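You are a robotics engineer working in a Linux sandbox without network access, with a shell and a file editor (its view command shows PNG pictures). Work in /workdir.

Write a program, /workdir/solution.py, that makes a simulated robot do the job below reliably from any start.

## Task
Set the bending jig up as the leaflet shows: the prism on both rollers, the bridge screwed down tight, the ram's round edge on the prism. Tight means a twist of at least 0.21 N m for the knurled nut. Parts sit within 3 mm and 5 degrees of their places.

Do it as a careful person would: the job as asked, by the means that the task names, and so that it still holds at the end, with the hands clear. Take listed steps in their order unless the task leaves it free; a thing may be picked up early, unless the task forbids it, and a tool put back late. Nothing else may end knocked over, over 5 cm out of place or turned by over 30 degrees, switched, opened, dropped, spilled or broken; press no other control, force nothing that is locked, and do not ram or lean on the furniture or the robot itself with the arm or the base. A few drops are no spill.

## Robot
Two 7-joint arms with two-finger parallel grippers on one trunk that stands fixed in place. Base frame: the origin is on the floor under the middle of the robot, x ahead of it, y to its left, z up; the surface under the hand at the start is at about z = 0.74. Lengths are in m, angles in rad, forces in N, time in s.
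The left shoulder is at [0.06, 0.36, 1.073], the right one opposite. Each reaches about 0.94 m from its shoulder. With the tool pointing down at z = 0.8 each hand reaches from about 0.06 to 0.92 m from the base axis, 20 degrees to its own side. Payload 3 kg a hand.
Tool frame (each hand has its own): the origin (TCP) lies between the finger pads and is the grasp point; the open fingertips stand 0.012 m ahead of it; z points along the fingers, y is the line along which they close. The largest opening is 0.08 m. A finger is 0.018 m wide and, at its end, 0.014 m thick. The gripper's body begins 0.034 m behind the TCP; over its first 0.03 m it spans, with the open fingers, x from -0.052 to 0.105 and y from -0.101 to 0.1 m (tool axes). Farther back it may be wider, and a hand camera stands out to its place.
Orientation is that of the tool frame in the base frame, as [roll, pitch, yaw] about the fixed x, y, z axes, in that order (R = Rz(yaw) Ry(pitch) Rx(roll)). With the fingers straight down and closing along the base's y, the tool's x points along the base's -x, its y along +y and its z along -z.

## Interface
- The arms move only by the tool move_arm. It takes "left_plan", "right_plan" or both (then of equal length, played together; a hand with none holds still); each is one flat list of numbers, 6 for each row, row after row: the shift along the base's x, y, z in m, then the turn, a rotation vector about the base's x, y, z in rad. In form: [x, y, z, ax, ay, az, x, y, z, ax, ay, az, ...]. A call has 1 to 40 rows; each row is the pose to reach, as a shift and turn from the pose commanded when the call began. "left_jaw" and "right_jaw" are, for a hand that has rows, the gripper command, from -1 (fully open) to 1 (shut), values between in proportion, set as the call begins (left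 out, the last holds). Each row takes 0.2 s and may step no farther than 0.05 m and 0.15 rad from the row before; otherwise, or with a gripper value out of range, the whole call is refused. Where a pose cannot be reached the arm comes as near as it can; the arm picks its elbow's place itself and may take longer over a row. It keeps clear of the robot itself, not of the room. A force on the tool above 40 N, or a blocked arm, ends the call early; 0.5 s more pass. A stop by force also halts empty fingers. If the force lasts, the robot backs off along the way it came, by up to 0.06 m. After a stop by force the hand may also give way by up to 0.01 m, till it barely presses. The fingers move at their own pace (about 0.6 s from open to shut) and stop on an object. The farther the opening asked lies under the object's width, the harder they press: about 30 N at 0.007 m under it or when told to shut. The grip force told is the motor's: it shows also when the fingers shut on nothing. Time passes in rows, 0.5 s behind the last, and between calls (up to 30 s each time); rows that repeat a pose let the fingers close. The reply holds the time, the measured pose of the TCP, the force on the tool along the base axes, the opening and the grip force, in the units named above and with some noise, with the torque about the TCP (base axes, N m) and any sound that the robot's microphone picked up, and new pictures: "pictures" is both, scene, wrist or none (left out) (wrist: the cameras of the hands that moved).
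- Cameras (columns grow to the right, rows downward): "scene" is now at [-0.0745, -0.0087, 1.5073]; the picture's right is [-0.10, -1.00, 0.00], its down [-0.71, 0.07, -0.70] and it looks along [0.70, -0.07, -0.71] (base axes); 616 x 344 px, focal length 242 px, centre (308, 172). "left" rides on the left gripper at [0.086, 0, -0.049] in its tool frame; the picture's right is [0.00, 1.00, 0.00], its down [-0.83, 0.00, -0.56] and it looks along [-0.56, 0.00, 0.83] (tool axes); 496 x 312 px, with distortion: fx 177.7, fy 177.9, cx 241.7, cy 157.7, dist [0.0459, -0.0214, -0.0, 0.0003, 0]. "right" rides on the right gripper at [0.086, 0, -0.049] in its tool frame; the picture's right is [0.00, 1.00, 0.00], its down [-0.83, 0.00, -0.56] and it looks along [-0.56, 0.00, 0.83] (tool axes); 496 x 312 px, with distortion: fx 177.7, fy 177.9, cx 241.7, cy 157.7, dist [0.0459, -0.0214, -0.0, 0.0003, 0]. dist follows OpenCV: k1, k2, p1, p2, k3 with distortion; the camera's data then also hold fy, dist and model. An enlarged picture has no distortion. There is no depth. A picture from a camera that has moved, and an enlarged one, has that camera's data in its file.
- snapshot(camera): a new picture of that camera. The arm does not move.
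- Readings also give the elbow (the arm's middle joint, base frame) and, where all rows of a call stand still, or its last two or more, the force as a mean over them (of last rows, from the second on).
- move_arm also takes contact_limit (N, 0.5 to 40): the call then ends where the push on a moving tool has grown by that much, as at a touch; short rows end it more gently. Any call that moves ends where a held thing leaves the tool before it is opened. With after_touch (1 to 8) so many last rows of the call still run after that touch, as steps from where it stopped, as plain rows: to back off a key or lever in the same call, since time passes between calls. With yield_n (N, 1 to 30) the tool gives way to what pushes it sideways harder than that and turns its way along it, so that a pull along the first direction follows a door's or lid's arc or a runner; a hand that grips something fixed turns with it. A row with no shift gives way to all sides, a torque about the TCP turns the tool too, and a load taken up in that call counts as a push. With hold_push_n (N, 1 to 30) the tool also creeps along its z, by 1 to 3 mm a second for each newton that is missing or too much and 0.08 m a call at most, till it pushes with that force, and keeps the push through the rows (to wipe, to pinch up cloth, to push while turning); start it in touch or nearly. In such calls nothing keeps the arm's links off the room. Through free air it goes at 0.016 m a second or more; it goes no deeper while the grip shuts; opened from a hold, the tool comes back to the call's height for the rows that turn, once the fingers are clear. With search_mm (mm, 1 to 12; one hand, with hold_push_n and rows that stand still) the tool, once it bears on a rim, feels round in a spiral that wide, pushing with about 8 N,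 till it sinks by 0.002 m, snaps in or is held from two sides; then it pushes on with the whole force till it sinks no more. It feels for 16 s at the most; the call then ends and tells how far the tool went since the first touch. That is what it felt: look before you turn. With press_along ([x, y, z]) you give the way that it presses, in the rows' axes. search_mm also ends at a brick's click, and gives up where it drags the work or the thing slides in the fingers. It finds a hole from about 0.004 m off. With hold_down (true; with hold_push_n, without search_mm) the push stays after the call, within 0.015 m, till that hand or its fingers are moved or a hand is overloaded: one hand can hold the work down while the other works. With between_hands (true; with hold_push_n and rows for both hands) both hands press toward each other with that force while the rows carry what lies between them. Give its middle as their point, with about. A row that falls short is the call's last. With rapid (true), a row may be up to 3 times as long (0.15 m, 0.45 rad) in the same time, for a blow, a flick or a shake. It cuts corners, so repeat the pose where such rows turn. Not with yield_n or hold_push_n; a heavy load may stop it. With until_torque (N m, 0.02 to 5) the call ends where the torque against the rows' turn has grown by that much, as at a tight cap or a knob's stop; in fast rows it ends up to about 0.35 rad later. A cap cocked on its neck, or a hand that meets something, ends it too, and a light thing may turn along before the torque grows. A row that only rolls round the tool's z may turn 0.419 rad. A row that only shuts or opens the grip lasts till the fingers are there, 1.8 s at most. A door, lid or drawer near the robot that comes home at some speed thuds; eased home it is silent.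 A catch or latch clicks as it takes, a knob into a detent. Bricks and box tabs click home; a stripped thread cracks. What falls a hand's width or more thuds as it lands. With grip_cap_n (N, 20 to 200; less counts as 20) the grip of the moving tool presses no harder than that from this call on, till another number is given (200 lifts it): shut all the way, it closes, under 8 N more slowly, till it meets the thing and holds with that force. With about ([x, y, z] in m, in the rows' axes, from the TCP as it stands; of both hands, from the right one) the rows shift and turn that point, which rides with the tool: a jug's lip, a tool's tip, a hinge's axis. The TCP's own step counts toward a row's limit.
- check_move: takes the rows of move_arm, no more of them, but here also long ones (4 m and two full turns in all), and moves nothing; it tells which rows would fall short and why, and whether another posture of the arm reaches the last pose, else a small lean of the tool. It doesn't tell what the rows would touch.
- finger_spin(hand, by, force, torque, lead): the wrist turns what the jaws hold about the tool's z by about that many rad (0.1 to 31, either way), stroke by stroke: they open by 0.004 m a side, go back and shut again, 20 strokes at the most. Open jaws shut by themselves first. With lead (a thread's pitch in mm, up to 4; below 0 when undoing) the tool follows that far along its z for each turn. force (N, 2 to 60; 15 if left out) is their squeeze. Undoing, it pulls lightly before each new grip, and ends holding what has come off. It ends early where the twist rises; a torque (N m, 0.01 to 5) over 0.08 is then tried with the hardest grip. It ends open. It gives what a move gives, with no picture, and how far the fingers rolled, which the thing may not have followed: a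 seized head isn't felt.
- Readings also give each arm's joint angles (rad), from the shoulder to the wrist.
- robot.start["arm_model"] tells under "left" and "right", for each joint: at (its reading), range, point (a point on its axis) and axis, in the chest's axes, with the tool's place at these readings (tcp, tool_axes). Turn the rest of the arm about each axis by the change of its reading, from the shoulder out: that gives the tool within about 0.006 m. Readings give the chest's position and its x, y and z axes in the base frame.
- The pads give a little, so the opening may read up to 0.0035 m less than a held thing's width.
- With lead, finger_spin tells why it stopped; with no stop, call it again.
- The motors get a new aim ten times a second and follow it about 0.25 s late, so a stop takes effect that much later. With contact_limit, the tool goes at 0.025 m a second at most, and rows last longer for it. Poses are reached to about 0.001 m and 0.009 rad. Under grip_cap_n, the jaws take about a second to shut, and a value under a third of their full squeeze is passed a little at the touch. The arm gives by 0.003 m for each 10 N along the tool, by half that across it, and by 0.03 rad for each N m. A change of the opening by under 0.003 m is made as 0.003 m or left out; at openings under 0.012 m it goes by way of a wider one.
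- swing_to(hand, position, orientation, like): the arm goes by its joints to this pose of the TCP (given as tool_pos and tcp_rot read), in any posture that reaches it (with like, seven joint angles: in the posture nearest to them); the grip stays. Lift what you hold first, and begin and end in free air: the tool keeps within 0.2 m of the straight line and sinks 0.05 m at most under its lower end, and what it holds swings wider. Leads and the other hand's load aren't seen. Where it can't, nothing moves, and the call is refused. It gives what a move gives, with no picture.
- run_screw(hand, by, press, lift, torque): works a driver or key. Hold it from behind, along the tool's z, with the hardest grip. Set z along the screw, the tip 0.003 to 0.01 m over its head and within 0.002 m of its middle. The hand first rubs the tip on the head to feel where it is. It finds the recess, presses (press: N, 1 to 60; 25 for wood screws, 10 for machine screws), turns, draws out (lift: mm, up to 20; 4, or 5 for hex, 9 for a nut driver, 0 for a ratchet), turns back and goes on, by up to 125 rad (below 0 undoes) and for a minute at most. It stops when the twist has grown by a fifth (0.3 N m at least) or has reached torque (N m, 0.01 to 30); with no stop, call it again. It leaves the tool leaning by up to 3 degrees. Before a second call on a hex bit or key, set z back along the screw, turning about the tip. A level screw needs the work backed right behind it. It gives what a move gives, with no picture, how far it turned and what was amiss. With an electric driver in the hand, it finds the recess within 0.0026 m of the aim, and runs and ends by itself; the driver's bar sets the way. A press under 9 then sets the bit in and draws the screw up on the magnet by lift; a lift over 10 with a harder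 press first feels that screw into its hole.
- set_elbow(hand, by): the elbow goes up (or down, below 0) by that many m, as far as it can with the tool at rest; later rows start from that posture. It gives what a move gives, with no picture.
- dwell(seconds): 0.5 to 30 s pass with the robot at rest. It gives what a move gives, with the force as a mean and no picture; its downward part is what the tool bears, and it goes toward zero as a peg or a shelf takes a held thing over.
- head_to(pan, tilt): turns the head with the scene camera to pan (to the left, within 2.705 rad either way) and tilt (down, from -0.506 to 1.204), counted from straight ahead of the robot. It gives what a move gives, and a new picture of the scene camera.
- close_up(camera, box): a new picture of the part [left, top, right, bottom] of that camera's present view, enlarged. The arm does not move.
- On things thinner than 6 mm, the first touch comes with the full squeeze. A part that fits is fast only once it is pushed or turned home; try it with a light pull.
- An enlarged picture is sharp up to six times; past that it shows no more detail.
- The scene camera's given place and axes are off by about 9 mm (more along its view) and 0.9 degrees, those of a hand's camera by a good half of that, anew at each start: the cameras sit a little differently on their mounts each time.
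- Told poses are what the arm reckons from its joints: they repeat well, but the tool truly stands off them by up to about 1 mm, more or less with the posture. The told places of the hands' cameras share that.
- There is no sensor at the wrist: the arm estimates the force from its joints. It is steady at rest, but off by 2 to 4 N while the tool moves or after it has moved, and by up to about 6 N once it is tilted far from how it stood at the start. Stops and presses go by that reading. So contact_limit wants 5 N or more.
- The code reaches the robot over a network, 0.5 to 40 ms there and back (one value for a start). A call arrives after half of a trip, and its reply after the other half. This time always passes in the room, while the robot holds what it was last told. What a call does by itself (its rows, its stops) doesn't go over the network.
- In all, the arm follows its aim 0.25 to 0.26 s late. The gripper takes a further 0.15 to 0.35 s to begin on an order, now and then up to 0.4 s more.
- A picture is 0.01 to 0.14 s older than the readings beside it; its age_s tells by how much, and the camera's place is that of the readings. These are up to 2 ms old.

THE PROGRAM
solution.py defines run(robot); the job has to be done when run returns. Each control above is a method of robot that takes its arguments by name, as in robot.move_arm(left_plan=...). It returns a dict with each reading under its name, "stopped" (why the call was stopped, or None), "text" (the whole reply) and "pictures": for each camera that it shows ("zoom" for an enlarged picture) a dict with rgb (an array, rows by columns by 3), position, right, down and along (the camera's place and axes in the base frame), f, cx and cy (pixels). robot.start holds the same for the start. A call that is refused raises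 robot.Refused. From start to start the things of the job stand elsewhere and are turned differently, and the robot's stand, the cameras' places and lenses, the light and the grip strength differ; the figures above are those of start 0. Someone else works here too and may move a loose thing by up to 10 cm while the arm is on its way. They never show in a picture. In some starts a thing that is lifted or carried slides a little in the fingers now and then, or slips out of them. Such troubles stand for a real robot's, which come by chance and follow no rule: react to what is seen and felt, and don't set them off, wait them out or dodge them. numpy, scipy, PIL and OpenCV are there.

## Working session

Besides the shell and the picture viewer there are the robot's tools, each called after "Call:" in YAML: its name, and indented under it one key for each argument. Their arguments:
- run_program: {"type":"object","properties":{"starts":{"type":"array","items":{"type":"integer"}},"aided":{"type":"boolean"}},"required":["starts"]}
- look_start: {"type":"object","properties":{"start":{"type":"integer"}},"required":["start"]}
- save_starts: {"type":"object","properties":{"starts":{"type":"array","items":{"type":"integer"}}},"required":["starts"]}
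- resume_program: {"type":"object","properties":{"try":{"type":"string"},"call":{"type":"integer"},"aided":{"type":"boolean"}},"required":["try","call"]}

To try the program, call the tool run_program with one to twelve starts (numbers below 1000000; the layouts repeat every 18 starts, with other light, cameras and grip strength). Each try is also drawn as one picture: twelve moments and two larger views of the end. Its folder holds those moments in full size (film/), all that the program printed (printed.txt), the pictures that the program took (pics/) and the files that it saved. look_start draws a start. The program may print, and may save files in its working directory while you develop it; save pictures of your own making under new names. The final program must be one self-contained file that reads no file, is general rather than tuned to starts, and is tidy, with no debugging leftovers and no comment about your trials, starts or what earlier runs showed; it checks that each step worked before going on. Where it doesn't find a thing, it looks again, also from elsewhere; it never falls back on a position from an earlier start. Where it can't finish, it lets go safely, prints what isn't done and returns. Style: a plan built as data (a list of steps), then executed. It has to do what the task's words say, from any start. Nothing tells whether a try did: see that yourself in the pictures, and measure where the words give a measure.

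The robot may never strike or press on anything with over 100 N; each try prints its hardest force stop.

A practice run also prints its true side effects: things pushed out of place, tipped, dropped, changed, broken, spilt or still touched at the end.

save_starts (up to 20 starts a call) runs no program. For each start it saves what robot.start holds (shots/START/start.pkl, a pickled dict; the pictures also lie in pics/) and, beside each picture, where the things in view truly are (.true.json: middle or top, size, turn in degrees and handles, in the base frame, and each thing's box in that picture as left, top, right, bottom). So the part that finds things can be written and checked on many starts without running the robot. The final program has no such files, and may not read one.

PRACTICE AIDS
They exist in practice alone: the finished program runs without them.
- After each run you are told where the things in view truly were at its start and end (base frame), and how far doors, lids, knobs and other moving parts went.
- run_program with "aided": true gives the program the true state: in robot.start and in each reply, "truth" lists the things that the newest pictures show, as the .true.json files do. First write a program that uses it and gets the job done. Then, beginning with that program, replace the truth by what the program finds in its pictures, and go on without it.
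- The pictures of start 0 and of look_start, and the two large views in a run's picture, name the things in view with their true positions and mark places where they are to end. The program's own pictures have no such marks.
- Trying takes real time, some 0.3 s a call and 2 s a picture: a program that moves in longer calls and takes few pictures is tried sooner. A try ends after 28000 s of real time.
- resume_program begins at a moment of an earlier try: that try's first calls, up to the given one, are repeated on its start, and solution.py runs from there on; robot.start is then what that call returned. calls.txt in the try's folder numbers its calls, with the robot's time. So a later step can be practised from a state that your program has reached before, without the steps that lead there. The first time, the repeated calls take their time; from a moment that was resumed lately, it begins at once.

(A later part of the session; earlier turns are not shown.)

```bash
cd /workdir; cat src/c_find.py src/d_arm.py
```

```text
# ---------------------------------------------------------------- finding things

TINTS = {"table": (0, 0, -0.1), "grey": (0.135, 0.075, -0.1), "dark": (0.115, 0.1, -0.7),
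         "wood": (0.31, -0.18, -0.35), "brass": (0.28, -0.42, -0.4), "blue": (-0.1, 0.29, -0.5)}
COLOURS = {"jig": {"dark"}, "leaflet": set(TINTS) - {"table"}, "board": {"wood"}, "holder": {"wood"},
           "prism": {"grey"}, "bridge": {"blue"}, "nut": {"brass"}, "ram": {"grey", "dark"},
           "roller": {"grey", "dark"}, "fingers": {"grey", "dark"}}
ON_TABLE, LOOSE = (0.005, 0.005, 0, 0, 0, 0.15), (0.003, 0.003, 0.003, 0.25, 0.25, 0.25)
WIDE, CLOSE = (0.004, 0.003, 0.002, 0.001, 0.0007), (0.0025, 0.0015, 0.001, 0.0005, 0.0003)


def lying(kind, tilt=0.0, axis=Y):
    """The pose of a thing that is tilted by some degrees, with its middle over the origin and its lowest point at zero."""
    shape, pose = SHAPES[kind], turn(axis, deg(tilt))
    return shift(*-apply(pose, shape.middle)[:2], -apply(pose, shape.vertices)[:, 2].min()) @ pose


class Lie(NamedTuple):
    """A way in which a thing rests."""
    pose: np.ndarray
    yaws: list  # the turns about the vertical that look different
    doubt: float = 0.0  # what speaks against it
    spread: tuple = ON_TABLE


HALF_ROUND, ALL_ROUND = deg(np.arange(0, 180, 7.5)), deg(np.arange(0, 360, 7.5))
LIES = {kind: [Lie(lying(kind), HALF_ROUND)] for kind in SHAPES}
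LIES["leaflet"] = [Lie(lying("leaflet"), deg(np.arange(45, 136, 3)))]
LIES["board"] = [Lie(lying("board"), ALL_ROUND)]
LIES["ram"] = [Lie(lying("ram", 84.4), ALL_ROUND)]
LIES["nut"] = [Lie(lying("nut"), [0.0]), Lie(lying("nut", 180), [0.0], 0.03), Lie(lying("nut", 90), ALL_ROUND[::2], 0.03)]
LIES["nut"] += [Lie(lying("nut", tilt), ALL_ROUND[::2], 0.08, LOOSE) for tilt in (25, 50, 155)]


def around(point, reach):
    return np.array([point[:2] - reach, point[:2] + reach])


class Chart:
    """A view's colours laid out on a level plane."""

    def __init__(self, view, z, area, step):
        self.eye, self.z, self.low, self.step = view.pose[:3, 3], z, area[0], step
        x, y = np.meshgrid(*(np.arange(a, b, step) for a, b in area.T))
        self.points = np.dstack([x, y, np.full_like(x, z)])
        pixels = view.project(self.points)
        self.seen = view.inside(pixels, 1)
        off = (view.tints(pixels)[:, :, None] - np.array(list(TINTS.values()))) / (0.05, 0.05, 0.22)
        likely = np.exp(-0.5 * np.minimum((off ** 2).sum(axis=-1), 100))
        self.shares = dict(zip(TINTS, np.moveaxis(likely / likely.sum(axis=-1, keepdims=True), -1, 0) * self.seen))

    def cover(self, thing, floor, ceiling, low, size):
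        """The cells that a thing covers as seen from the eye, counting what of it lies between two heights."""
        mask = np.zeros(size, np.float32)
        for tips in thing.shape.tips:
            p = apply(thing.pose, tips)
            if p[:, 2].max() > floor:
                drop = self.eye[2] - np.clip(p[:, 2:], floor, min(ceiling, self.eye[2] - 0.005))
                flat = self.eye[:2] + (p[:, :2] - self.eye[:2]) * (self.eye[2] - self.z) / drop
                cells = np.clip((flat - low) / self.step, -3e4, 3e4)
                cv2.fillConvexPoly(mask, cv2.convexHull(np.int32(cells * 16)), 1, shift=4)
        return mask

    def template(self, thing, low, size):
        """Weights that give one for the thing's colour all within its silhouette and none on the rim round it."""
        bottom = thing.hull[:, 2].min()
        floor = thing.middle[2] if thing.kind in ("ram", "roller") else bottom
        inside = self.cover(thing, floor, bottom + 0.042 if thing.kind in ("jig", "leaflet") else np.inf, low, size)
        rim = cv2.dilate(inside, np.ones((9, 9))) - inside
        return inside / max(inside.sum(), 1) - rim / max(rim.sum(), 1)

    def evidence(self, kind, screens):
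        """How surely each cell has the colour of a kind, and the same with the hidden cells left open."""
        share, hidden = sum(self.shares[colour] for colour in COLOURS[kind]), ~self.seen
        for screen in screens:
            covered = cv2.dilate(self.cover(screen, self.z, np.inf, self.low, share.shape), np.ones((3, 3))) > 0
            hidden |= covered
            if COLOURS[kind] & (COLOURS[screen.kind] | ({"grey"} if screen.kind == "jig" else set())):
                share = share * ~covered
        return np.float32(share), np.float32(np.maximum(share, 0.4 * hidden))


def cell_size(thing):
    return np.clip(np.sqrt(np.sort(np.ptp(thing.shape.bounds, axis=0))[1:].prod()) / 24, 0.0012, 0.005)


def table_top(view):
    """The low and high corners of the table's top, within the arms' range."""
    chart = Chart(view, LEVEL, RANGE, 0.008)
    green = cv2.morphologyEx(np.uint8(chart.shares["table"] > 0.5), cv2.MORPH_OPEN, np.ones((7, 7)))
    return np.percentile(chart.points[green > 0][:, :2], [2, 98], axis=0)


def matches(view, kind, lie, area, screens):
    """Poses of a thing on the table whose silhouette fits the view's colours."""
    thing = Thing(kind, SHAPES[kind], shift(z=LEVEL) @ lie.pose)
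    span, step = np.ptp(thing.hull, axis=0), cell_size(thing)
    chart = Chart(view, min(thing.middle[2], LEVEL + 0.02), area, step)
    share, evidence = chart.evidence(kind, screens)
    half = int((0.55 * np.hypot(*span[:2]) + min(span[2], 0.04)) / step) + 5
    play, found = int(0.4 * span[:2].max() / step) + 2, []
    padded = cv2.copyMakeBorder(evidence, *[half + play] * 4, cv2.BORDER_CONSTANT, value=0.4)
    mass = cv2.GaussianBlur(share, (0, 0), 0.3 * np.sqrt(span[0] * span[1]) / step)
    for _ in range(5):
        _, peak, _, (i, j) = cv2.minMaxLoc(mass)
        if peak < 0.15:
            break
        cv2.circle(mass, (i, j), int(0.6 * span[:2].max() / step), 0, -1)
        seed, window, row = chart.points[j, i, :2], padded[j:, i:][:2 * (half + play) + 1, :2 * (half + play) + 1], []
        for yaw in lie.yaws:
            pose = shift(*seed) @ turn(Z, yaw) @ thing.pose
            template = chart.template(thing.at(pose), seed - half * step, (2 * half + 1,) * 2)
            _, score, _, at = cv2.minMaxLoc(cv2.matchTemplate(window, template, cv2.TM_CCORR))
            row.append((score, thing.at(shift(*(np.array(at) - play) * step) @ pose)))
        peaks = [m for k, m in enumerate(row) if m[0] >= max(0.25, *(row[(k + d) % len(row)][0] for d in range(-2, 3)))]
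        found += [match for _, match in sorted(peaks, key=lambda m: -m[0])[:4]]
    return found


def likeness(view, thing, others):
    """How well the colours in and round a thing's silhouette bear it out, up to one."""
    area = around(thing.middle, 0.6 * np.linalg.norm(np.ptp(thing.shape.bounds, axis=0)) + 0.03)
    chart = Chart(view, min(thing.middle[2], thing.hull[:, 2].min() + 0.02), area, cell_size(thing))
    evidence = chart.evidence(thing.kind, others + view.hand)[1]
    return float((chart.template(thing, chart.low, evidence.shape) * evidence).sum())


def settle(thing, eye, others):
    """Moves a small thing along the line of sight, from the table up to the board or the jig if it lies over one."""
    way = eye - thing.middle
    for other in others:
        height = {("nut", "board"): 0.0078, ("roller", "board"): 0.0157, ("nut", "jig"): 0.016}.get(
            (thing.kind, other.kind))
        if height:
            pose = shift(*way * height / way[2]) @ thing.pose
            if (np.abs(apply(inv(other.pose), thing.at(pose).middle)) < other.shape.bounds[1])[:2].all():
                thing.pose = pose


def refine(thing, views, others, spread, starts=1, about=None, widths=(0.003, 0.0015, 0.0007), marks=()):
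    """Fits a thing, and marks that go with it, to the views from some starts within the spread; gives the supports."""
    freedom, results = Freedom(thing, spread, frame(thing.middle) if about is None else about), []
    pairs = [(view, mark, others + view.hand) for view in views for mark in (thing, *marks)]
    for k, start in enumerate(np.random.default_rng(0).uniform(-1, 1, (starts, len(freedom.value)))):
        freedom.set(start * (k > 0))
        support = fit(pairs, [freedom], widths)
        results.append((np.mean(support) - 0.004 * freedom.value @ freedom.value, freedom.value, support))
        if min(support) > 0.9 or (k == 0 and max(support) < 0.2):
            break
    _, value, support = max(results, key=lambda r: r[0])
    freedom.set(value)
    return support


def search(view, kind, others, area, guesses=()):
    """The things of a kind that a view shows in an area, each with a merit up to two, the likeliest first."""
    found, tries = [], [(guess.at(guess.pose), -0.06 * bool(guess.views), ON_TABLE) for guess in guesses]
    for lie in LIES[kind]:
        for thing in matches(view, kind, lie, area, others + view.hand):
            settle(thing, view.pose[:3, 3], others)
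            tries.append((thing, lie.doubt, lie.spread))
    for thing, doubt, spread in tries:
        support = refine(thing, [view], others, spread, 3)[0]
        found.append((support + likeness(view, thing, others) - doubt, thing))
    found.sort(key=lambda m: -m[0])
    size = np.ptp(SHAPES[kind].bounds, axis=0).max()
    return [(merit, t) for k, (merit, t) in enumerate(found)
            if all(np.linalg.norm(t.middle - u.middle) > 0.6 * size for _, u in found[:k])]


def calibrate(views, jig, others, fixed):
    """Finds how a camera sits, and unless it is fixed where the jig stands, from views of it; gives their support."""
    sightings = []
    for view in views:
        for _, seen in search(view, "jig", others, around(jig.place, 0.17))[:1]:
            seen.pose = seen.pose @ turn(Z, np.pi * (seen.pose[:3, 0] @ jig.pose[:3, 0] < 0))
            if refine(seen, [view], others, (0.006, 0.006, 0.012, 0.015, 0.015, 0.08), 8, widths=WIDE)[0] > 0.55:
                sightings.append((view, view.project(seen.hull) / view.focal))
    if not sightings:
        return [0.0]
    freedoms = [Freedom(views[0].mount, (0.009, 0.009, 0.02, 0.02, 0.02, 0.02)),
                Freedom(jig, np.multiply((0.02, 0.02, 0, 0, 0, 0.05), 0.01 if fixed else 1))]

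    def misses(value):
        freedoms[0].set(value[:6])
        freedoms[1].set(value[6:])
        return np.concatenate([value] + [(v.project(jig.hull) / v.focal - p).ravel() / 0.001 for v, p in sightings])

    misses(least_squares(misses, np.zeros(9), loss="soft_l1").x)
    pairs = [(view, jig, others + view.hand) for view in views]
    pads = [(view, part, ()) for view in views for part in view.hand]
    fit(pairs, freedoms, WIDE[-3:])
    return fit(pairs + pads, freedoms, CLOSE)[:len(pairs)]


# ---------------------------------------------------------------- the arm's links

class Chain:
    """An arm's joints, from the model that the robot tells."""

    def __init__(self, start, hand):
        model = start["arm_model"][hand]
        chest = frame(start["chest position"], np.transpose(start["chest axes"]))
        self.at = np.array(model["at"], float)
        self.low, self.high = np.transpose(model["range"])
        self.axes = unit(np.array(model["axis"], float)) @ chest[:3, :3].T
        self.points = apply(chest, model["point"])
        self.tool = chest @ frame(model["tcp"], Rotation.from_matrix(np.transpose(model["tool_axes"])).as_matrix())
        self.shoulder = self.points[1]
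        elbow, wrist, flange = self.points[3], self.points[5], apply(self.tool, -0.207 * Z)
        back = self.axes[4] * np.sign(self.axes[4] @ (elbow - wrist))
        balls = [(3, elbow, 0.085), (5, flange, 0.055), (5, wrist, 0.055), (5, apply(self.tool, -0.24 * Z), 0.05)]
        balls += [(4, wrist + s * back, 0.065) for s in (0.17, 0.24, 0.31)]
        balls += [(4, wrist + s * back + k * self.axes[5], 0.05) for s in (0, 0.08) for k in (-0.07, 0.07)]
        self.links, self.centres, self.radii = (np.array(v) for v in zip(*balls))

    def moves(self, q):
        """How each link has moved from the model's posture."""
        moves, T = [], np.eye(4)
        for axis, point, angle in zip(self.axes, self.points, q - self.at):
            R = rot(axis * angle)
            T = T @ frame(point - R @ point, R)
            moves.append(T)
        return np.array(moves)

    def pose(self, q):
        return self.moves(q)[-1] @ self.tool

    def balls(self, q):
        moves = self.moves(q)[self.links]
        return np.einsum("nij,nj->ni", moves[:, :3, :3], self.centres) + moves[:, :3, 3]

    def slack(self, q):
        return np.minimum(q - self.low, self.high - q)

    def solve(self, q, goal, rounds=12, ease=0.0):
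        """The joints nearest to q for a pose of the tool, or None; `ease` draws them away from their stops."""
        q = np.array(q, float)
        for i in range(rounds):
            moves = self.moves(q)
            T = moves[-1] @ self.tool
            error = np.r_[goal[:3, 3] - T[:3, 3], 0.3 * cv2.Rodrigues(goal[:3, :3] @ T[:3, :3].T)[0].ravel()]
            easing = ease and i < rounds - 8
            if np.linalg.norm(error) < 2e-4 and not easing:
                return q
            axes = np.einsum("nij,nj->ni", moves[:, :3, :3], self.axes)
            points = np.einsum("nij,nj->ni", moves[:, :3, :3], self.points) + moves[:, :3, 3]
            J = np.hstack([np.cross(axes, T[:3, 3] - points), 0.3 * axes]).T
            drift = ease * (np.exp(2 * (self.low - q)) - np.exp(2 * (q - self.high))) if easing else np.zeros(7)
            for _ in range(2):
                step = drift + J.T @ np.linalg.solve(J @ J.T + 1e-4 * np.eye(6), error - J @ drift)
                stuck = (self.slack(q) < 1e-6) & (self.slack(q + step) < 0)
                if not stuck.any():
                    break
                J[:, stuck] = 0
            q = np.clip(q + step / max(1, np.abs(step).max() / 0.4), self.low, self.high)
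        return None

    def follow(self, q, poses):
        """The joints along a row of poses, or None where the arm can't keep to it."""
        path = []
        for pose in poses:
            last, q = q, self.solve(q, pose)
            if q is None or np.abs(q - last).max() > 0.6:
                return None
            path.append(q)
        return path

    def eased(self, q, pose):
        """Joints for the same pose that lie farther from their stops, or None."""
        return self.solve(q, pose, rounds=60, ease=0.5)

    def span(self, poses):
        """How far from the shoulder the wrist has to be, at the least."""
        way = poses[..., :3, 3] - self.shoulder
        along = (way * poses[..., :3, 2]).sum(axis=-1)
        return np.hypot(along - 0.207, np.linalg.norm(np.cross(way, poses[..., :3, 2]), axis=-1) - 0.088)


# ---------------------------------------------------------------- keeping clear

class Room:
    """The table's top and the things that are known on it."""

    def __init__(self):
        self.area, self.things, self.jig = RANGE, [], None

    def loose(self, kind):
        return [t for t in self.things if t.kind == kind and t.seat is None]

    def besides(self, thing):
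        return [t for t in self.things if t is not thing]

    def taken(self, thing, skip=None):
        """Whether another of its kind is already known to lie there."""
        return any(t.kind == thing.kind and np.linalg.norm(t.middle - thing.middle) < 0.015 for t in self.besides(skip))

    def seated(self, kind):
        return [t for t in self.things if t.kind == kind and t.seat is not None]

    def swap(self, thing, new):
        self.things[self.things.index(thing)] = new
        return new

    def clearance(self, tool, parts, skip=(), most=0.02):
        """How near the parts that ride with the tool come to the table and the things."""
        for part in parts:
            pose = tool @ part.pose
            tips, (low, high) = apply(pose, part.shape.vertices), part.shape.bounds
            most = min(most, tips[:, 2].min() - LEVEL)
            for thing in self.things:
                T, berth = inv(pose) @ thing.pose, 0.005 * (thing.kind == "leaflet")
                hull, reach = apply(T, thing.shape.hull), most + berth
                if thing in skip or (hull.min(axis=0) > high + reach).any() or (hull.max(axis=0) < low - reach).any():
                    continue
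                points = apply(T, thing.shape.skin)
                points = points[((points > low - reach) & (points < high + reach)).all(axis=1)]
                if len(points):
                    most = min(most, part.shape.distance(points).min() - berth, thing.distance(tips).min() - berth)
                if most < 0:
                    return most
        return most

    def admits(self, chain, q):
        """Whether the arm's links keep off the table, the things and the sides."""
        centres, radii = chain.balls(q), chain.radii + 0.01
        if (centres[:, 2] - radii < LEVEL).any() or (np.abs(centres[:, 1]) + radii > 0.7).any():
            return False
        return all((thing.distance(centres) > radii).all() for thing in self.things)

    def follow(self, chain, q, poses):
        """The joints at the end of a row of poses, or None where the arm can't keep to it with room to spare."""
        path = chain.follow(q, poses)
        fine = path and all(chain.slack(p).min() > 0.03 and p[3] > 0.62 and self.admits(chain, p) for p in path)
        return path[-1] if fine else None


def hand_parts(gap, load=None):
    """What rides with the tool, in its frame."""
    parts = [Thing("hand", BODY, np.eye(4)), Thing("fingers", finger_shape(round(gap, 4)), np.eye(4))]
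    return parts + [load] * (load is not None)


def glide(A, B, extra_turns):
    """Poses from A to B that turn about the vertical the short way round, and by some full turns more."""
    (yaw, lean), (yaw_b, lean_b) = yaw_and_lean(A), yaw_and_lean(B)
    by = (yaw_b - yaw + np.pi) % (2 * np.pi) - np.pi + 2 * np.pi * extra_turns
    n = int(max(apart(A, B)[0] / 0.04, np.hypot(by, 1.2 * np.linalg.norm(lean_b - lean)) / 0.125)) + 1
    return [tool_pose(A[:3, 3] + s * (B[:3, 3] - A[:3, 3]), yaw + s * by, lean + s * (lean_b - lean))
            for s in np.arange(1, n + 1) / n]


def route(room, chain, q, start, goal, parts):
    """A way up, across and down that keeps clear, with the joints at its end; None if there is none."""
    def clear(poses, margin):
        return all(room.clearance(T, parts, most=margin) >= margin for T in poses)

    def high(poses):
        return all(apply(T @ p.pose, p.shape.vertices)[:, 2].min() > LEVEL + 0.05 for T in poses for p in parts)

    lower, upper = sorted((start[2, 3], goal[2, 3]))
    levels = [z for z in LEVEL + np.array([0.1, 0.15, 0.2, 0.25, 0.31]) if z > lower + 0.01]
    for z in sorted(levels + [lower, upper], key=lambda z: (z < upper, abs(z - upper))):
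        A, B = raised(start, z), raised(goal, z)
        up, descent = (line(start, A) if z != start[2, 3] else []), (line(B, goal, 0.02) if z != goal[2, 3] else [])
        if not (high([A, B]) and clear([A, B], 0.01)):
            continue
        if not clear(descent, 0.002):
            return None
        top = room.follow(chain, q, up) if up else q
        if top is None:
            continue
        for inward in (0, 0.12):
            for turns in sorted((0, -1, 1), key=lambda k: len(glide(A, B, k)))[:2]:
                across = glide(A, B, turns)
                bulge = inward * np.sin(np.linspace(0, np.pi, len(across) + 1)[1:])
                across = [shift(-b) @ T for b, T in zip(bulge, across)]
                across = [T for P, Q in zip([A] + across, across) for T in line(P, Q, 0.048)]
                end = room.follow(chain, top, across + descent)
                if end is not None and high(across) and clear(across, 0.01):
                    return up + across + descent, end
    return None


# ---------------------------------------------------------------- driving an arm

class Trouble(Exception):
    """A step didn't come out as meant."""


class Arm:
    def __init__(self, robot, hand, room):
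        self.robot, self.hand, self.room = robot, hand, room
        self.chain, self.camera = Chain(robot.start, hand), Camera(robot, hand)
        self.side = 1 if hand == "left" else -1
        self.rest = tool_pose((0.42, 0.5 * self.side, LEVEL + 0.28))
        self.bias, self.jig, self.load, self.width = np.zeros(3), None, None, 0.0
        self.note(robot.start)
        self.aim = self.reading

    def note(self, reply):
        told = {key[len(self.hand) + 1:]: value for key, value in reply.items() if key.startswith(self.hand)}
        self.reading = frame(told["tool_pos"], Rotation.from_euler("xyz", told["tcp_rot"]).as_matrix())
        self.q, self.gap, self.stop = np.array(told["joint angles"]), told["finger_gap"], reply["stopped"]
        self.force, self.torque = np.array(told["wrist_force"]), np.array(told["torque"])

    @property
    def pose(self):
        return frame(self.bias) @ self.reading

    @property
    def wanted(self):
        return frame(self.bias) @ self.aim

    @property
    def holds(self):
        return self.gap > self.width - 0.006

    def move(self, poses, gap=None, **options):
        """Plays the poses as rows; tells whether the last one was reached."""
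        poses = [frame(-self.bias) @ T for T in poses]
        if gap is not None:
            options[self.hand + "_jaw"] = float(np.clip(1 - gap / 0.04, -1, 1))
        if apart(self.aim, poses[0])[0] > 0.045 or apart(self.aim, poses[0])[1] > 0.14:
            poses = line(self.aim, poses[0])[:-1] + poses
        for i in range(0, len(poses), 40):
            start, some = self.aim, poses[i:i + 40]
            rows = np.array([np.r_[T[:3, 3] - start[:3, 3], rotvec(T[:3, :3] @ start[:3, :3].T)] for T in some])
            for last, row in zip(rows[:, 3:], rows[1:, 3:]):
                if last @ row < -4:
                    row -= 2 * np.pi * unit(row)
            self.note(self.robot.move_arm(**{self.hand + "_plan": np.ravel(rows).tolist()}, **options))
            self.aim = some[-1]
            if self.stop and "on the row's line" in self.stop:
                way = unit(self.aim[:3, 3] - start[:3, 3])
                self.aim = frame(way * (way @ (self.reading - self.aim)[:3, 3])) @ self.aim
            distance, angle = apart(self.aim, self.reading)
            if distance > 0.0025 or angle > 0.025 or (self.stop and "measured one" in self.stop):
                self.aim = self.reading
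            if self.stop or distance > 0.006 or angle > 0.06:
                return False
        return True

    def go(self, goal, step=0.02, seen=None, **options):
        """Goes straight to the goal; told where the tool was seen to be, it makes up for that too."""
        goal = goal if seen is None else goal @ inv(seen) @ self.wanted
        return self.move(line(self.wanted, goal, step), **options)

    def jaws(self, gap):
        """Opens or shuts the fingers, and waits for them."""
        self.move([self.wanted], gap)

    def travel(self, goal, gap=None):
        """Goes up, across and down to the goal, with what the hand holds."""
        for fresh in (False, True):
            way = route(self.room, self.chain, self.q, self.pose, goal, hand_parts(max(self.gap, gap or 0), self.load))
            if way:
                if not self.move(way[0] + [goal], gap):
                    raise Trouble(f"the {self.hand} arm stopped on its way ({self.stop})")
                return
            if not fresh:
                self.relax()
        raise Trouble(f"the {self.hand} arm has no clear way")

    def relax(self):
        """Brings the joints away from their stops, with the tool in free air."""
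        pose = raised(self.pose, max(self.pose[2, 3], LEVEL + 0.22))
        self.move(line(self.pose, pose), contact_limit=15)
        q = self.chain.eased(self.q, pose)
        if q is not None:
            angles = Rotation.from_matrix(pose[:3, :3]).as_euler("xyz")
            try:
                self.note(self.robot.swing_to(hand=self.hand, position=pose[:3, 3].tolist(),
                                              orientation=angles.tolist(), like=q.tolist()))
                self.aim = self.reading
            except self.robot.Refused:
                pass

    def park(self):
        if apart(self.pose, self.rest)[0] > 0.02:
            self.travel(self.rest)

    def look(self, points=None):
        """A picture of the hand's camera, which also tells the tool's place more truly than the readings do."""
        view = self.camera.take(points, self.pose @ CAMERA)
        tool = view.told @ inv(CAMERA)
        view.hand = [p.at(tool) for p in hand_parts(self.gap)[1:]]
        self.bias += (0.5 if self.bias.any() else 1) * (tool[:3, 3] - self.pose[:3, 3])
        view.tool, view.closer = tool, self.look
        return view
```

```bash
cd /workdir; cat src/e_choose.py src/f_look.py
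```

```text
# ---------------------------------------------------------------- choosing grips

HOVER, LONGEST = 0.07, 0.712


class Grip(NamedTuple):
    arm: Arm
    part: Thing
    pose: np.ndarray  # of the tool, in the part's frame
    width: float
    opening: float = 0.0
    goal: np.ndarray = None  # the part's pose when it is let go

    @property
    def grasp(self):
        return self.part.pose @ self.pose


@lru_cache
def grip_poses(kind, rough):
    """Poses of the tool in a part's frame, with their costs and the part's widths; rough ones only serve to move it."""
    handling, poses, costs, widths = HANDLING[kind], [], [], []
    sits = list(itertools.product((0, -8, 8) if rough else (0,), (0, 0.002, 0.004)))
    backs = [turn(X, deg(roll)) @ shift(z=-handling.back - more) for roll, more in sits]
    for (point, axis, width), sign in itertools.product(handling.holds + handling.makeshifts * rough, (1, -1)):
        z = unit(np.cross(axis, Y)) if abs(axis @ Y) < 0.9 else -Z
        approaches = frame(point, np.column_stack([np.cross(sign * axis, z), sign * axis, z])) @ spins(Y, 5)
        poses.append(products(approaches, backs))
        off_middle = 600 * np.linalg.norm(point - SHAPES[kind].middle)
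        costs += [off_middle + abs(roll) + 3000 * more for roll, more in sits] * len(approaches)
        widths += [width] * len(poses[-1])
    return np.vstack(poses), np.array(costs), np.array(widths)


def pinches(grip):
    """Whether both pads come down far enough beside the part to take it."""
    x, y, z = apply(inv(grip.pose), grip.part.shape.skin).T
    y = y[(np.abs(x) < 0.0075) & (z < 0.0095) & (z > -0.0055)]
    return len(y) > 0 and min(y.max(), -y.min()) > 0.44 * grip.width


def awkwardness(arm, poses, steepest=53):
    """A cost for each of some poses of the tool: its lean in degrees, with more for a long reach or a far turn."""
    lean = np.degrees(np.arccos(np.clip(-poses[:, 2, 2], -1, 1)))
    span, way = arm.chain.span(poses), poses[:, :3, 3] - arm.chain.shoulder
    outward = (unit(way[:, :2]) * poses[:, :2, 0]).sum(axis=1)
    cost = lean * (1 if steepest < 60 else 0.2) + 400 * np.maximum(span - 0.67, 0) + 8 * (1 + outward)
    return np.where((lean < steepest) & (span < LONGEST), cost - 30 * arm.side * way[:, 1], np.inf)


def placing_costs(arm, load, goals):
    """A part that was taken on its side is stood upright with the hand about level."""
    on_side = load.kind in ("ram", "nut") and load.pose[2, 2] > -0.6 and goals[0, 2, 2] > 0.99
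    return awkwardness(arm, goals @ inv(load.pose), 112 if on_side else 53)


def placings(arm, load, width, goals, skip=(), least=0.001):
    """Each (cost, number) of a goal at which the hand has room to let go of its load, the cheapest first."""
    costs = placing_costs(arm, load, goals)
    for k in np.argsort(costs)[:16]:
        if np.isfinite(costs[k]):
            room = arm.room.clearance(goals[k] @ inv(load.pose), hand_parts(width + 0.008), skip, 0.004)
            if room > least:
                yield costs[k] + 3000 * (0.004 - room), k


def arrives(arm, q, start, end, rise, parts):
    """The joints with which the arm gets from a pose of the tool to over another and down to it, or None."""
    over = shift(z=rise) @ end
    for posture in (q, arm.chain.eased(q, start)):
        way = posture is not None and route(arm.room, arm.chain, posture, start, over, parts)
        there = arm.room.follow(arm.chain, way[1], line(over, end, 0.02)) if way else None
        if there is not None:
            return there
    return None


def open_above(grip):
    """Whether the open hand can come straight down on the part."""
    poses, hand = line(shift(z=HOVER) @ grip.grasp, grip.grasp, 0.012), hand_parts(grip.opening)
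    return all(grip.arm.room.clearance(T, hand, most=0.002) > 0.0008 for T in poses)


def workable(grip, rise):
    """Whether the arm can come down on the part, and then bring it to its goal."""
    arm, over, hand = grip.arm, shift(z=HOVER) @ grip.grasp, hand_parts(grip.opening)
    q = arrives(arm, arm.q, arm.pose, grip.grasp, HOVER, hand) if open_above(grip) else None
    q = None if q is None else arm.chain.solve(q, over)
    if q is None:
        return False
    things, arm.room.things = arm.room.things, arm.room.besides(grip.part)
    q = arrives(arm, q, over, grip.goal @ grip.pose, rise, hand_parts(grip.width, grip.part.at(inv(grip.pose))))
    arm.room.things = things
    return q is not None


def choose_grip(arms, parts, goals, rise, rough=False):
    """The best way to take one of the parts and bring it to one of the goals, or None."""
    options, order = [], itertools.count()
    for arm, part in itertools.product(arms, parts):
        poses, costs, widths = grip_poses(part.kind, rough)
        grasps = part.pose @ poses
        lowest = grasps[:, 2, 3] + 0.012 * grasps[:, 2, 2] - np.abs(grasps[:, 2, 0]) * 0.0088
        lowest -= np.abs(grasps[:, 2, 1]) * (widths / 2 + 0.019)
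        lifts = np.maximum(LEVEL + 0.0014 - lowest, 0)
        grasps[:, 2, 3] += lifts
        poses = inv(part.pose) @ grasps
        astray = np.minimum(np.linalg.norm(grasps[:, :3, :3] - arm.pose[:3, :3], axis=(1, 2)), 1)
        hovering = np.linalg.norm(arm.pose[:3, 3] - part.middle) < 2 * HOVER
        costs = costs + awkwardness(arm, grasps) + 3000 * lifts + (20 * astray if hovering else 25)
        for k in np.flatnonzero(np.isfinite(costs) & (lifts < (0.009 if rough and part.kind == "nut" else 0.0005))):
            least = placing_costs(arm, part.at(inv(poses[k])), goals).min()
            if np.isfinite(least):
                options.append((costs[k] + least, next(order), costs[k], Grip(arm, part, poses[k], widths[k])))
    heapq.heapify(options)
    patience = 60
    while options and patience:
        _, _, cost, grip = heapq.heappop(options)
        if grip.goal is not None:
            if workable(grip, rise):
                return grip
            patience -= 1
        elif pinches(grip):
            arm = grip.arm
            room, opening = max(((arm.room.clearance(grip.grasp, hand_parts(opening), most=0.004), opening)
                                 for opening in grip.width + np.array([0.02, 0.01])), key=lambda o: o[0] + 0.1 * o[1])
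            cost += 3000 * (0.004 - room) + 500 * (grip.width + 0.02 - opening)
            ends = placings(arm, grip.part.at(inv(grip.pose)), grip.width, goals, [grip.part])
            for more, k in itertools.islice(ends, 2 * int(room > 0.0012)):
                heapq.heappush(options, (cost + more, next(order), cost, grip._replace(opening=opening, goal=goals[k])))
    return None


def free_poses(room, part):
    """Poses of a part on a free spot of the table that is near at hand; an overturned nut is given a quarter turn."""
    low, high = np.maximum(room.area[0] + 0.1, (0.42, -0.34)), np.minimum(room.area[1] - 0.1, (0.64, 0.34))
    spots = corners(np.arange(low[0], high[0], 0.02), np.arange(low[1], high[1], 0.02), (LEVEL + 0.01,))
    space = np.min([thing.distance(spots) for thing in room.besides(part)], axis=0)
    spot = spots[np.argmax(np.minimum(space, 0.13) - 0.1 * np.linalg.norm(spots - part.middle, axis=1))]
    yaws, lie = np.arange(0, 360, 15), LIES[part.kind][0].pose
    if part.kind == "ram":
        yaws = np.arange(90, 271, 15)
    elif part.kind == "nut" and part.pose[2, 2] < 0.5:
        lie = lying("nut", 103 if part.pose[2, 2] < -0.5 else 18)  # so far over that it falls the rest of the way
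    lies = [shift(*spot[:2], LEVEL) @ turn(Z, deg(yaw)) @ lie for yaw in yaws]
    return products(lies, HANDLING[part.kind].alike if lie[2, 2] < 0.99 or part.kind == "roller" else [np.eye(4)])


def slides(arms, part):
    """Shifts along the table that bring a part, past all else, nearer and into the open; the best first."""
    room, options = arms[0].room, []

    def cramp(point):
        reach = min(np.linalg.norm((point - arm.chain.shoulder)[:2]) for arm in arms)
        tall = [thing.kind in ("jig", "leaflet") for thing in room.besides(part)]
        space = np.array([thing.distance(point[None])[0] for thing in room.besides(part)])
        return 2 * max(reach - 0.76, 0) + np.maximum(np.where(tall, 0.11, 0.06) - space, 0).sum()

    for angle in deg(np.arange(0, 360, 15)):
        for length in np.arange(0.01, 0.2, 0.01):
            way = length * rot(angle * Z)[:, 0]
            if room.clearance(frame(way + 0.007 * Z), [part], [part], 0.006) < min(0.005, length / 8):
                break
            gain = cramp(part.middle) - cramp(part.middle + way) - 0.15 * length
            options += [(gain, way)] if gain > 0.005 and length > 0.025 else []
    return [way for _, way in sorted(options, key=lambda option: -option[0])]


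def choose_slide(arms, part):
    """A way to set shut fingertips on a part's top and slide it to a better place, or None."""
    room, hand, skin, options = arms[0].room, hand_parts(0), apply(part.pose, part.shape.skin), []
    for point in apply(part.pose, HANDLING[part.kind].presses):
        top = [*point[:2], skin[np.linalg.norm((skin - point)[:, :2], axis=1) < 0.016, 2].max() + 0.002]
        poses = np.array([tool_pose(top, yaw, pitch * Y) @ shift(0.0088 * np.sign(pitch), 0, -0.012)
                          for yaw in deg(np.arange(0, 360, 15)) for pitch in deg(np.arange(-40, 41, 5))])
        off_middle = 300 * np.linalg.norm((point - part.middle)[:2])
        options += [(cost + off_middle, arm, pose) for arm in arms for cost, pose in zip(awkwardness(arm, poses), poses)]
    ways, starts = slides(arms, part) if part.bottom < LEVEL + 0.003 else [], []
    for cost, arm, pose in sorted(options, key=lambda option: option[0]):
        grip = Grip(arm, part, inv(part.pose) @ pose, 0.0)
        if len(starts) > 8 or not ways or not np.isfinite(cost):
            break
        if room.clearance(pose, hand, [part], 0.004) > 0.003 and open_above(grip):
            q = arrives(arm, arm.q, arm.pose, pose, HOVER, hand)
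            starts += [(grip, q)] * (q is not None)
    for way, (grip, q) in itertools.product(ways, starts):
        poses = line(grip.grasp, frame(way) @ grip.grasp, 0.015)
        if all(room.clearance(T, hand, [part], 0.004) > 0.003 for T in poses):
            if room.follow(grip.arm.chain, q, poses) is not None:
                return grip._replace(goal=frame(way) @ part.pose)
    return None


# ---------------------------------------------------------------- knowing where things are

COUNTS = {"jig": 1, "leaflet": 1, "board": 1, "holder": 1, "prism": 1, "bridge": 1, "ram": 1, "nut": 2, "roller": 2}
SMALL = ("ram", "nut", "roller")
SURE = dict.fromkeys(COUNTS, 1.15) | {"leaflet": 0.85}
STEADY, ANY_WAY = (0.003, 0.003, 0.001, 0.01, 0.01, 0.08), (0.005, 0.005, 0.007, 0.25, 0.25, 0.2)


def viewpoint(arm, point, yaw, z):
    """A pose of the tool at a height, from which its camera looks at a point."""
    for pitch in deg([0, 10, 20]):
        tool = tool_pose((0, 0, 0), yaw, -pitch * Y)
        way, eye = (tool @ CAMERA)[:3, 2:].T
        tool = frame(point - eye - way * (point[2] - z - eye[2]) / way[2]) @ tool
        if arm.chain.span(tool) < 0.7:
            break
    return tool


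def misfit(thing, pose):
    """The distance and the angle between a part and a pose, leaving aside turns that don't change it."""
    distance = np.linalg.norm(thing.middle - thing.at(pose).middle)
    axis = {"roller": 1, "nut": 2}.get(thing.kind)
    if axis:
        return distance, np.arccos(min(1, abs(thing.pose[:3, axis] @ pose[:3, axis])))
    return distance, min(apart(thing.pose @ T, pose)[1] for T in HANDLING[thing.kind].alike)


class Lookout:
    """Keeps the room's things in step with what the cameras show."""

    def __init__(self, robot):
        self.room, self.scene = Room(), Camera(robot, "scene")
        self.arms = [Arm(robot, hand, self.room) for hand in HANDS]
        self.phantoms = {kind: [] for kind in COUNTS}  # places where a closer look showed no such thing

    def use(self, arm):
        """Leaves the table to one arm, with the jig where that arm reckons it to stand."""
        for other in self.arms:
            if other is not arm:
                other.park()
        if arm is not None and arm.jig is not None:
            self.room.jig.pose = arm.jig

    def goes_to(self, arm, pose):
        """Takes an open hand to a pose, if it has a way there."""
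        way = route(self.room, arm.chain, arm.q, arm.pose, pose, hand_parts(0.08))
        if way:
            self.use(arm)
            arm.travel(pose, 0.08)
        return bool(way)

    def views_from(self, arm, poses):
        return (arm.look() for pose in poses if self.goes_to(arm, pose))

    def overview(self):
        self.use(None)
        return self.scene.take(corners((0.36, 1.0), (-0.5, 0.5), (LEVEL,)))

    def other_views(self):
        yield self.scene.take()
        for arm in self.arms:
            stops = ((0.4, 0.35, 0), (0.6, 0.35, 0), (0.62, 0.18, -50), (0.6, 0.05, 30), (0.4, 0.05, 0))
            yield from self.views_from(arm, [tool_pose((x, arm.side * y, LEVEL + 0.24), deg(arm.side * yaw))
                                             for x, y, yaw in stops])

    def missing(self, kinds):
        return [kind for kind in kinds if sum(t.kind == kind for t in self.room.things) < COUNTS[kind]]

    def survey(self, kinds):
        """Finds the things of some kinds anew: from above, and then from elsewhere."""
        first, room = self.overview(), self.room
        before = [t for t in room.things if t.kind in kinds and t.seat is None]
        room.things, room.area = [t for t in room.things if t not in before], table_top(first)
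        for view in itertools.chain([first], self.other_views()):
            for kind in self.missing(kinds):
                for thing in self.sightings(view, kind, [t for t in before if t.kind == kind]):
                    room.things += [thing] * (not room.taken(thing))
                    if not self.missing([kind]):
                        break
            if not self.missing(kinds):
                break

    def sightings(self, view, kind, guesses):
        """The things of a kind that a view shows, the likeliest first; small ones have to show enlarged too."""
        for merit, thing in search(view, kind, self.room.things, self.room.area, guesses):
            if kind in SMALL and merit > SURE[kind] - 0.25:
                alike = [guess for guess in guesses if np.linalg.norm(guess.middle - thing.middle) < 0.02]
                closer, area = view.closer(thing.surroundings), around(thing.middle, 0.06)
                found = search(closer, kind, self.room.things, area, alike + [thing])
                merit, thing = next(m for m in found + [(0, thing)] if np.linalg.norm(m[1].middle - thing.middle) < 0.03)
            misled = sum(np.linalg.norm(phantom - thing.middle) < 0.02 for phantom in self.phantoms[kind])
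            if merit > SURE[kind] + 0.3 * misled:
                yield thing

    def find_things(self):
        """Finds the jig, learns from it how the three cameras sit, and then finds all the rest."""
        room, views = self.room, []
        self.survey(["jig", "leaflet"])
        if not room.loose("jig"):
            raise Trouble("the jig isn't in sight")
        jig = room.jig = room.loose("jig")[0]
        jig.pose = jig.pose @ turn(Z, np.pi * (jig.pose[0, 1] < 0))
        for arm in self.arms:
            arm.jig, arm.camera.mount.pose = None, np.eye(4)
            poses = [viewpoint(arm, jig.place + 0.03 * Z, deg(yaw - 20 * arm.side), LEVEL + 0.21)
                     for yaw in (0, -50, 50)]
            seen = list(self.views_from(arm, poses))
            if len(seen) < 2 or np.median(calibrate(seen, jig, room.besides(jig), False)) < 0.5:
                raise Trouble(f"the {arm.hand} camera doesn't show the jig well")
            arm.jig, views = jig.pose, views + seen
        calibrate([self.overview()], jig, [], True)
        self.survey(list(COUNTS)[1:])
        self.adjust(views)

    def adjust(self, views, skip=None):
        """Fits the things on the table to the views that show them from near by."""
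        for thing in self.room.besides(skip):
            near = [view for view in views if view.inside(view.project(thing.hull)).mean() > 0.45
                    and thing.distance(view.pose[None, :3, 3]) < 0.33]
            seen, others = thing.at(thing.pose), self.room.besides(thing)
            if not near or thing.seat is not None or thing is self.room.jig:
                continue
            if max(refine(seen, near, others, ON_TABLE, 3)) > 0.7:
                thing.pose = seen.pose
            elif thing.kind in ("board", "holder", "prism", "bridge"):
                for merit, seen in search(near[0], thing.kind, others, around(thing.middle, 0.2))[:1]:
                    thing.pose = seen.pose if merit > SURE[thing.kind] + 0.2 else thing.pose

    def locate(self, arm, part):
        """Finds a part anew near where it was, and fits the things round it."""
        view, others = arm.look(), self.room.besides(part)
        self.adjust([view], part)
        found = [thing for merit, thing in search(view, part.kind, others, around(part.middle, 0.15), [part])
                 if merit > SURE[part.kind] - 0.15 and not self.room.taken(thing, part)]
        if not found:
            self.phantoms[part.kind] += [part.middle] * (not part.views)
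            raise Trouble(f"the {part.kind} isn't where it was")
        seen = min(found, key=lambda thing: np.linalg.norm(thing.middle - part.middle))
        part.views *= bool(np.linalg.norm(seen.middle - part.middle) < 0.008)
        view = arm.look(seen.surroundings)
        closer = search(view, "nut", others, around(seen.middle, 0.03)) if part.kind == "nut" else []
        if not self.measure(part, view, [thing for _, thing in closer[:1]] + [seen]):
            raise Trouble(f"the {part.kind} doesn't show well")

    def study(self, part):
        """Looks at a part from two sides; tells whether a hand got to see it."""
        for arm in sorted(self.arms, key=lambda arm: np.linalg.norm(arm.chain.shoulder - part.middle)):
            ahead, sides = heading(part.middle - arm.chain.shoulder), []
            for yaw, z in itertools.product(deg([-30, 30, 0, -60, 60]), (0.15, 0.19, 0.23)):
                pose = viewpoint(arm, part.middle, ahead + yaw, LEVEL + z)
                eye = (pose @ CAMERA)[:3, 3]
                hidden = np.any([thing.hides(eye, part.hull) for thing in self.room.besides(part)], axis=0)
                if yaw not in sides and hidden.mean() < 0.55 and self.goes_to(arm, pose):
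                    self.locate(arm, part)
                    sides.append(yaw)
                if len(sides) == 2:
                    return True
        return bool(part.views)

    def measure(self, part, view, guesses):
        """Fits a part to a close view and to the last ones, as it lay or else any way; tells whether it's there."""
        others = self.room.besides(part)
        for views in (part.views[-2:] + [view], [view]):
            fits = []
            for (doubt, spread, starts), guess in itertools.product(((0, STEADY, 3), (0.05, ANY_WAY, 8)), guesses):
                seen = part.at(guess.pose)
                support = refine(seen, views, others, spread, starts, widths=CLOSE)
                sunk, way = max(LEVEL - seen.bottom, 0), view.pose[:3, 3] - seen.middle
                fits.append((np.mean(support) - doubt - 25 * sunk, min(support), frame(way * sunk / way[2]) @ seen.pose))
                if min(support) > (0.92 if part.kind == "nut" else 0.85) or max(support) < 0.2:
                    break
            _, support, pose = max(fits, key=lambda found: found[0])
            if support > 0.5:
                part.pose, part.views = pose, views
                return True
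        return False

    def measure_load(self, arm, view):
        """Fits what a hand holds to a view of its camera."""
        seen, pinch = arm.load.at(view.tool @ arm.load.pose), view.tool @ shift(z=0.005)
        for size, starts in ((1, 1), (3, 12)):
            spread = size * np.array([0.003, 0.0004, 0.003, 0.01, 0.15, 0.01])
            tried = seen.at(seen.pose)
            if refine(tried, [view], self.room.things, spread, starts, pinch, CLOSE)[0] > 0.6:
                arm.load.pose = inv(view.tool) @ tried.pose
                return
        raise Trouble(f"the {seen.kind} doesn't show in the {arm.hand} hand")

    def measure_jig(self, arm, views):
        """Fits the jig to views of a hand's camera; once both nuts are on, they and the bridge count as part of it."""
        jig, nuts = self.room.jig, self.room.seated("nut")
        marks = nuts + self.room.seated("bridge") if len(nuts) == 2 else []
        jig.pose, load = arm.jig, [arm.load.at(views[0].tool @ arm.load.pose)] if arm.load else []
        spread, about = (0.0025, 0.0025, 0.0015, 0.005, 0.005, 0.01), jig.pose @ shift(z=0.06)
        if max(refine(jig, views, self.room.things + load, spread, 8 if marks else 3, about, CLOSE, marks)) < 0.4:
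            raise Trouble("the jig doesn't show where it stood")

    def inspect(self, arm, part):
        """Whether a part in the jig is seen to lie on its seat."""
        views = [arm.look(), arm.look(part.hull)]
        self.measure_jig(arm, views)
        seen = part.at(part.pose)
        spread = (0.001, 0.001, 0.004, 0.03, 0.03, 0.03)
        support = refine(seen, views, self.room.besides(part), spread, 4, widths=CLOSE)
        distance, angle = misfit(seen, part.pose)
        return max(support) > 0.5 and distance < 0.0028 and angle < deg(5)
```

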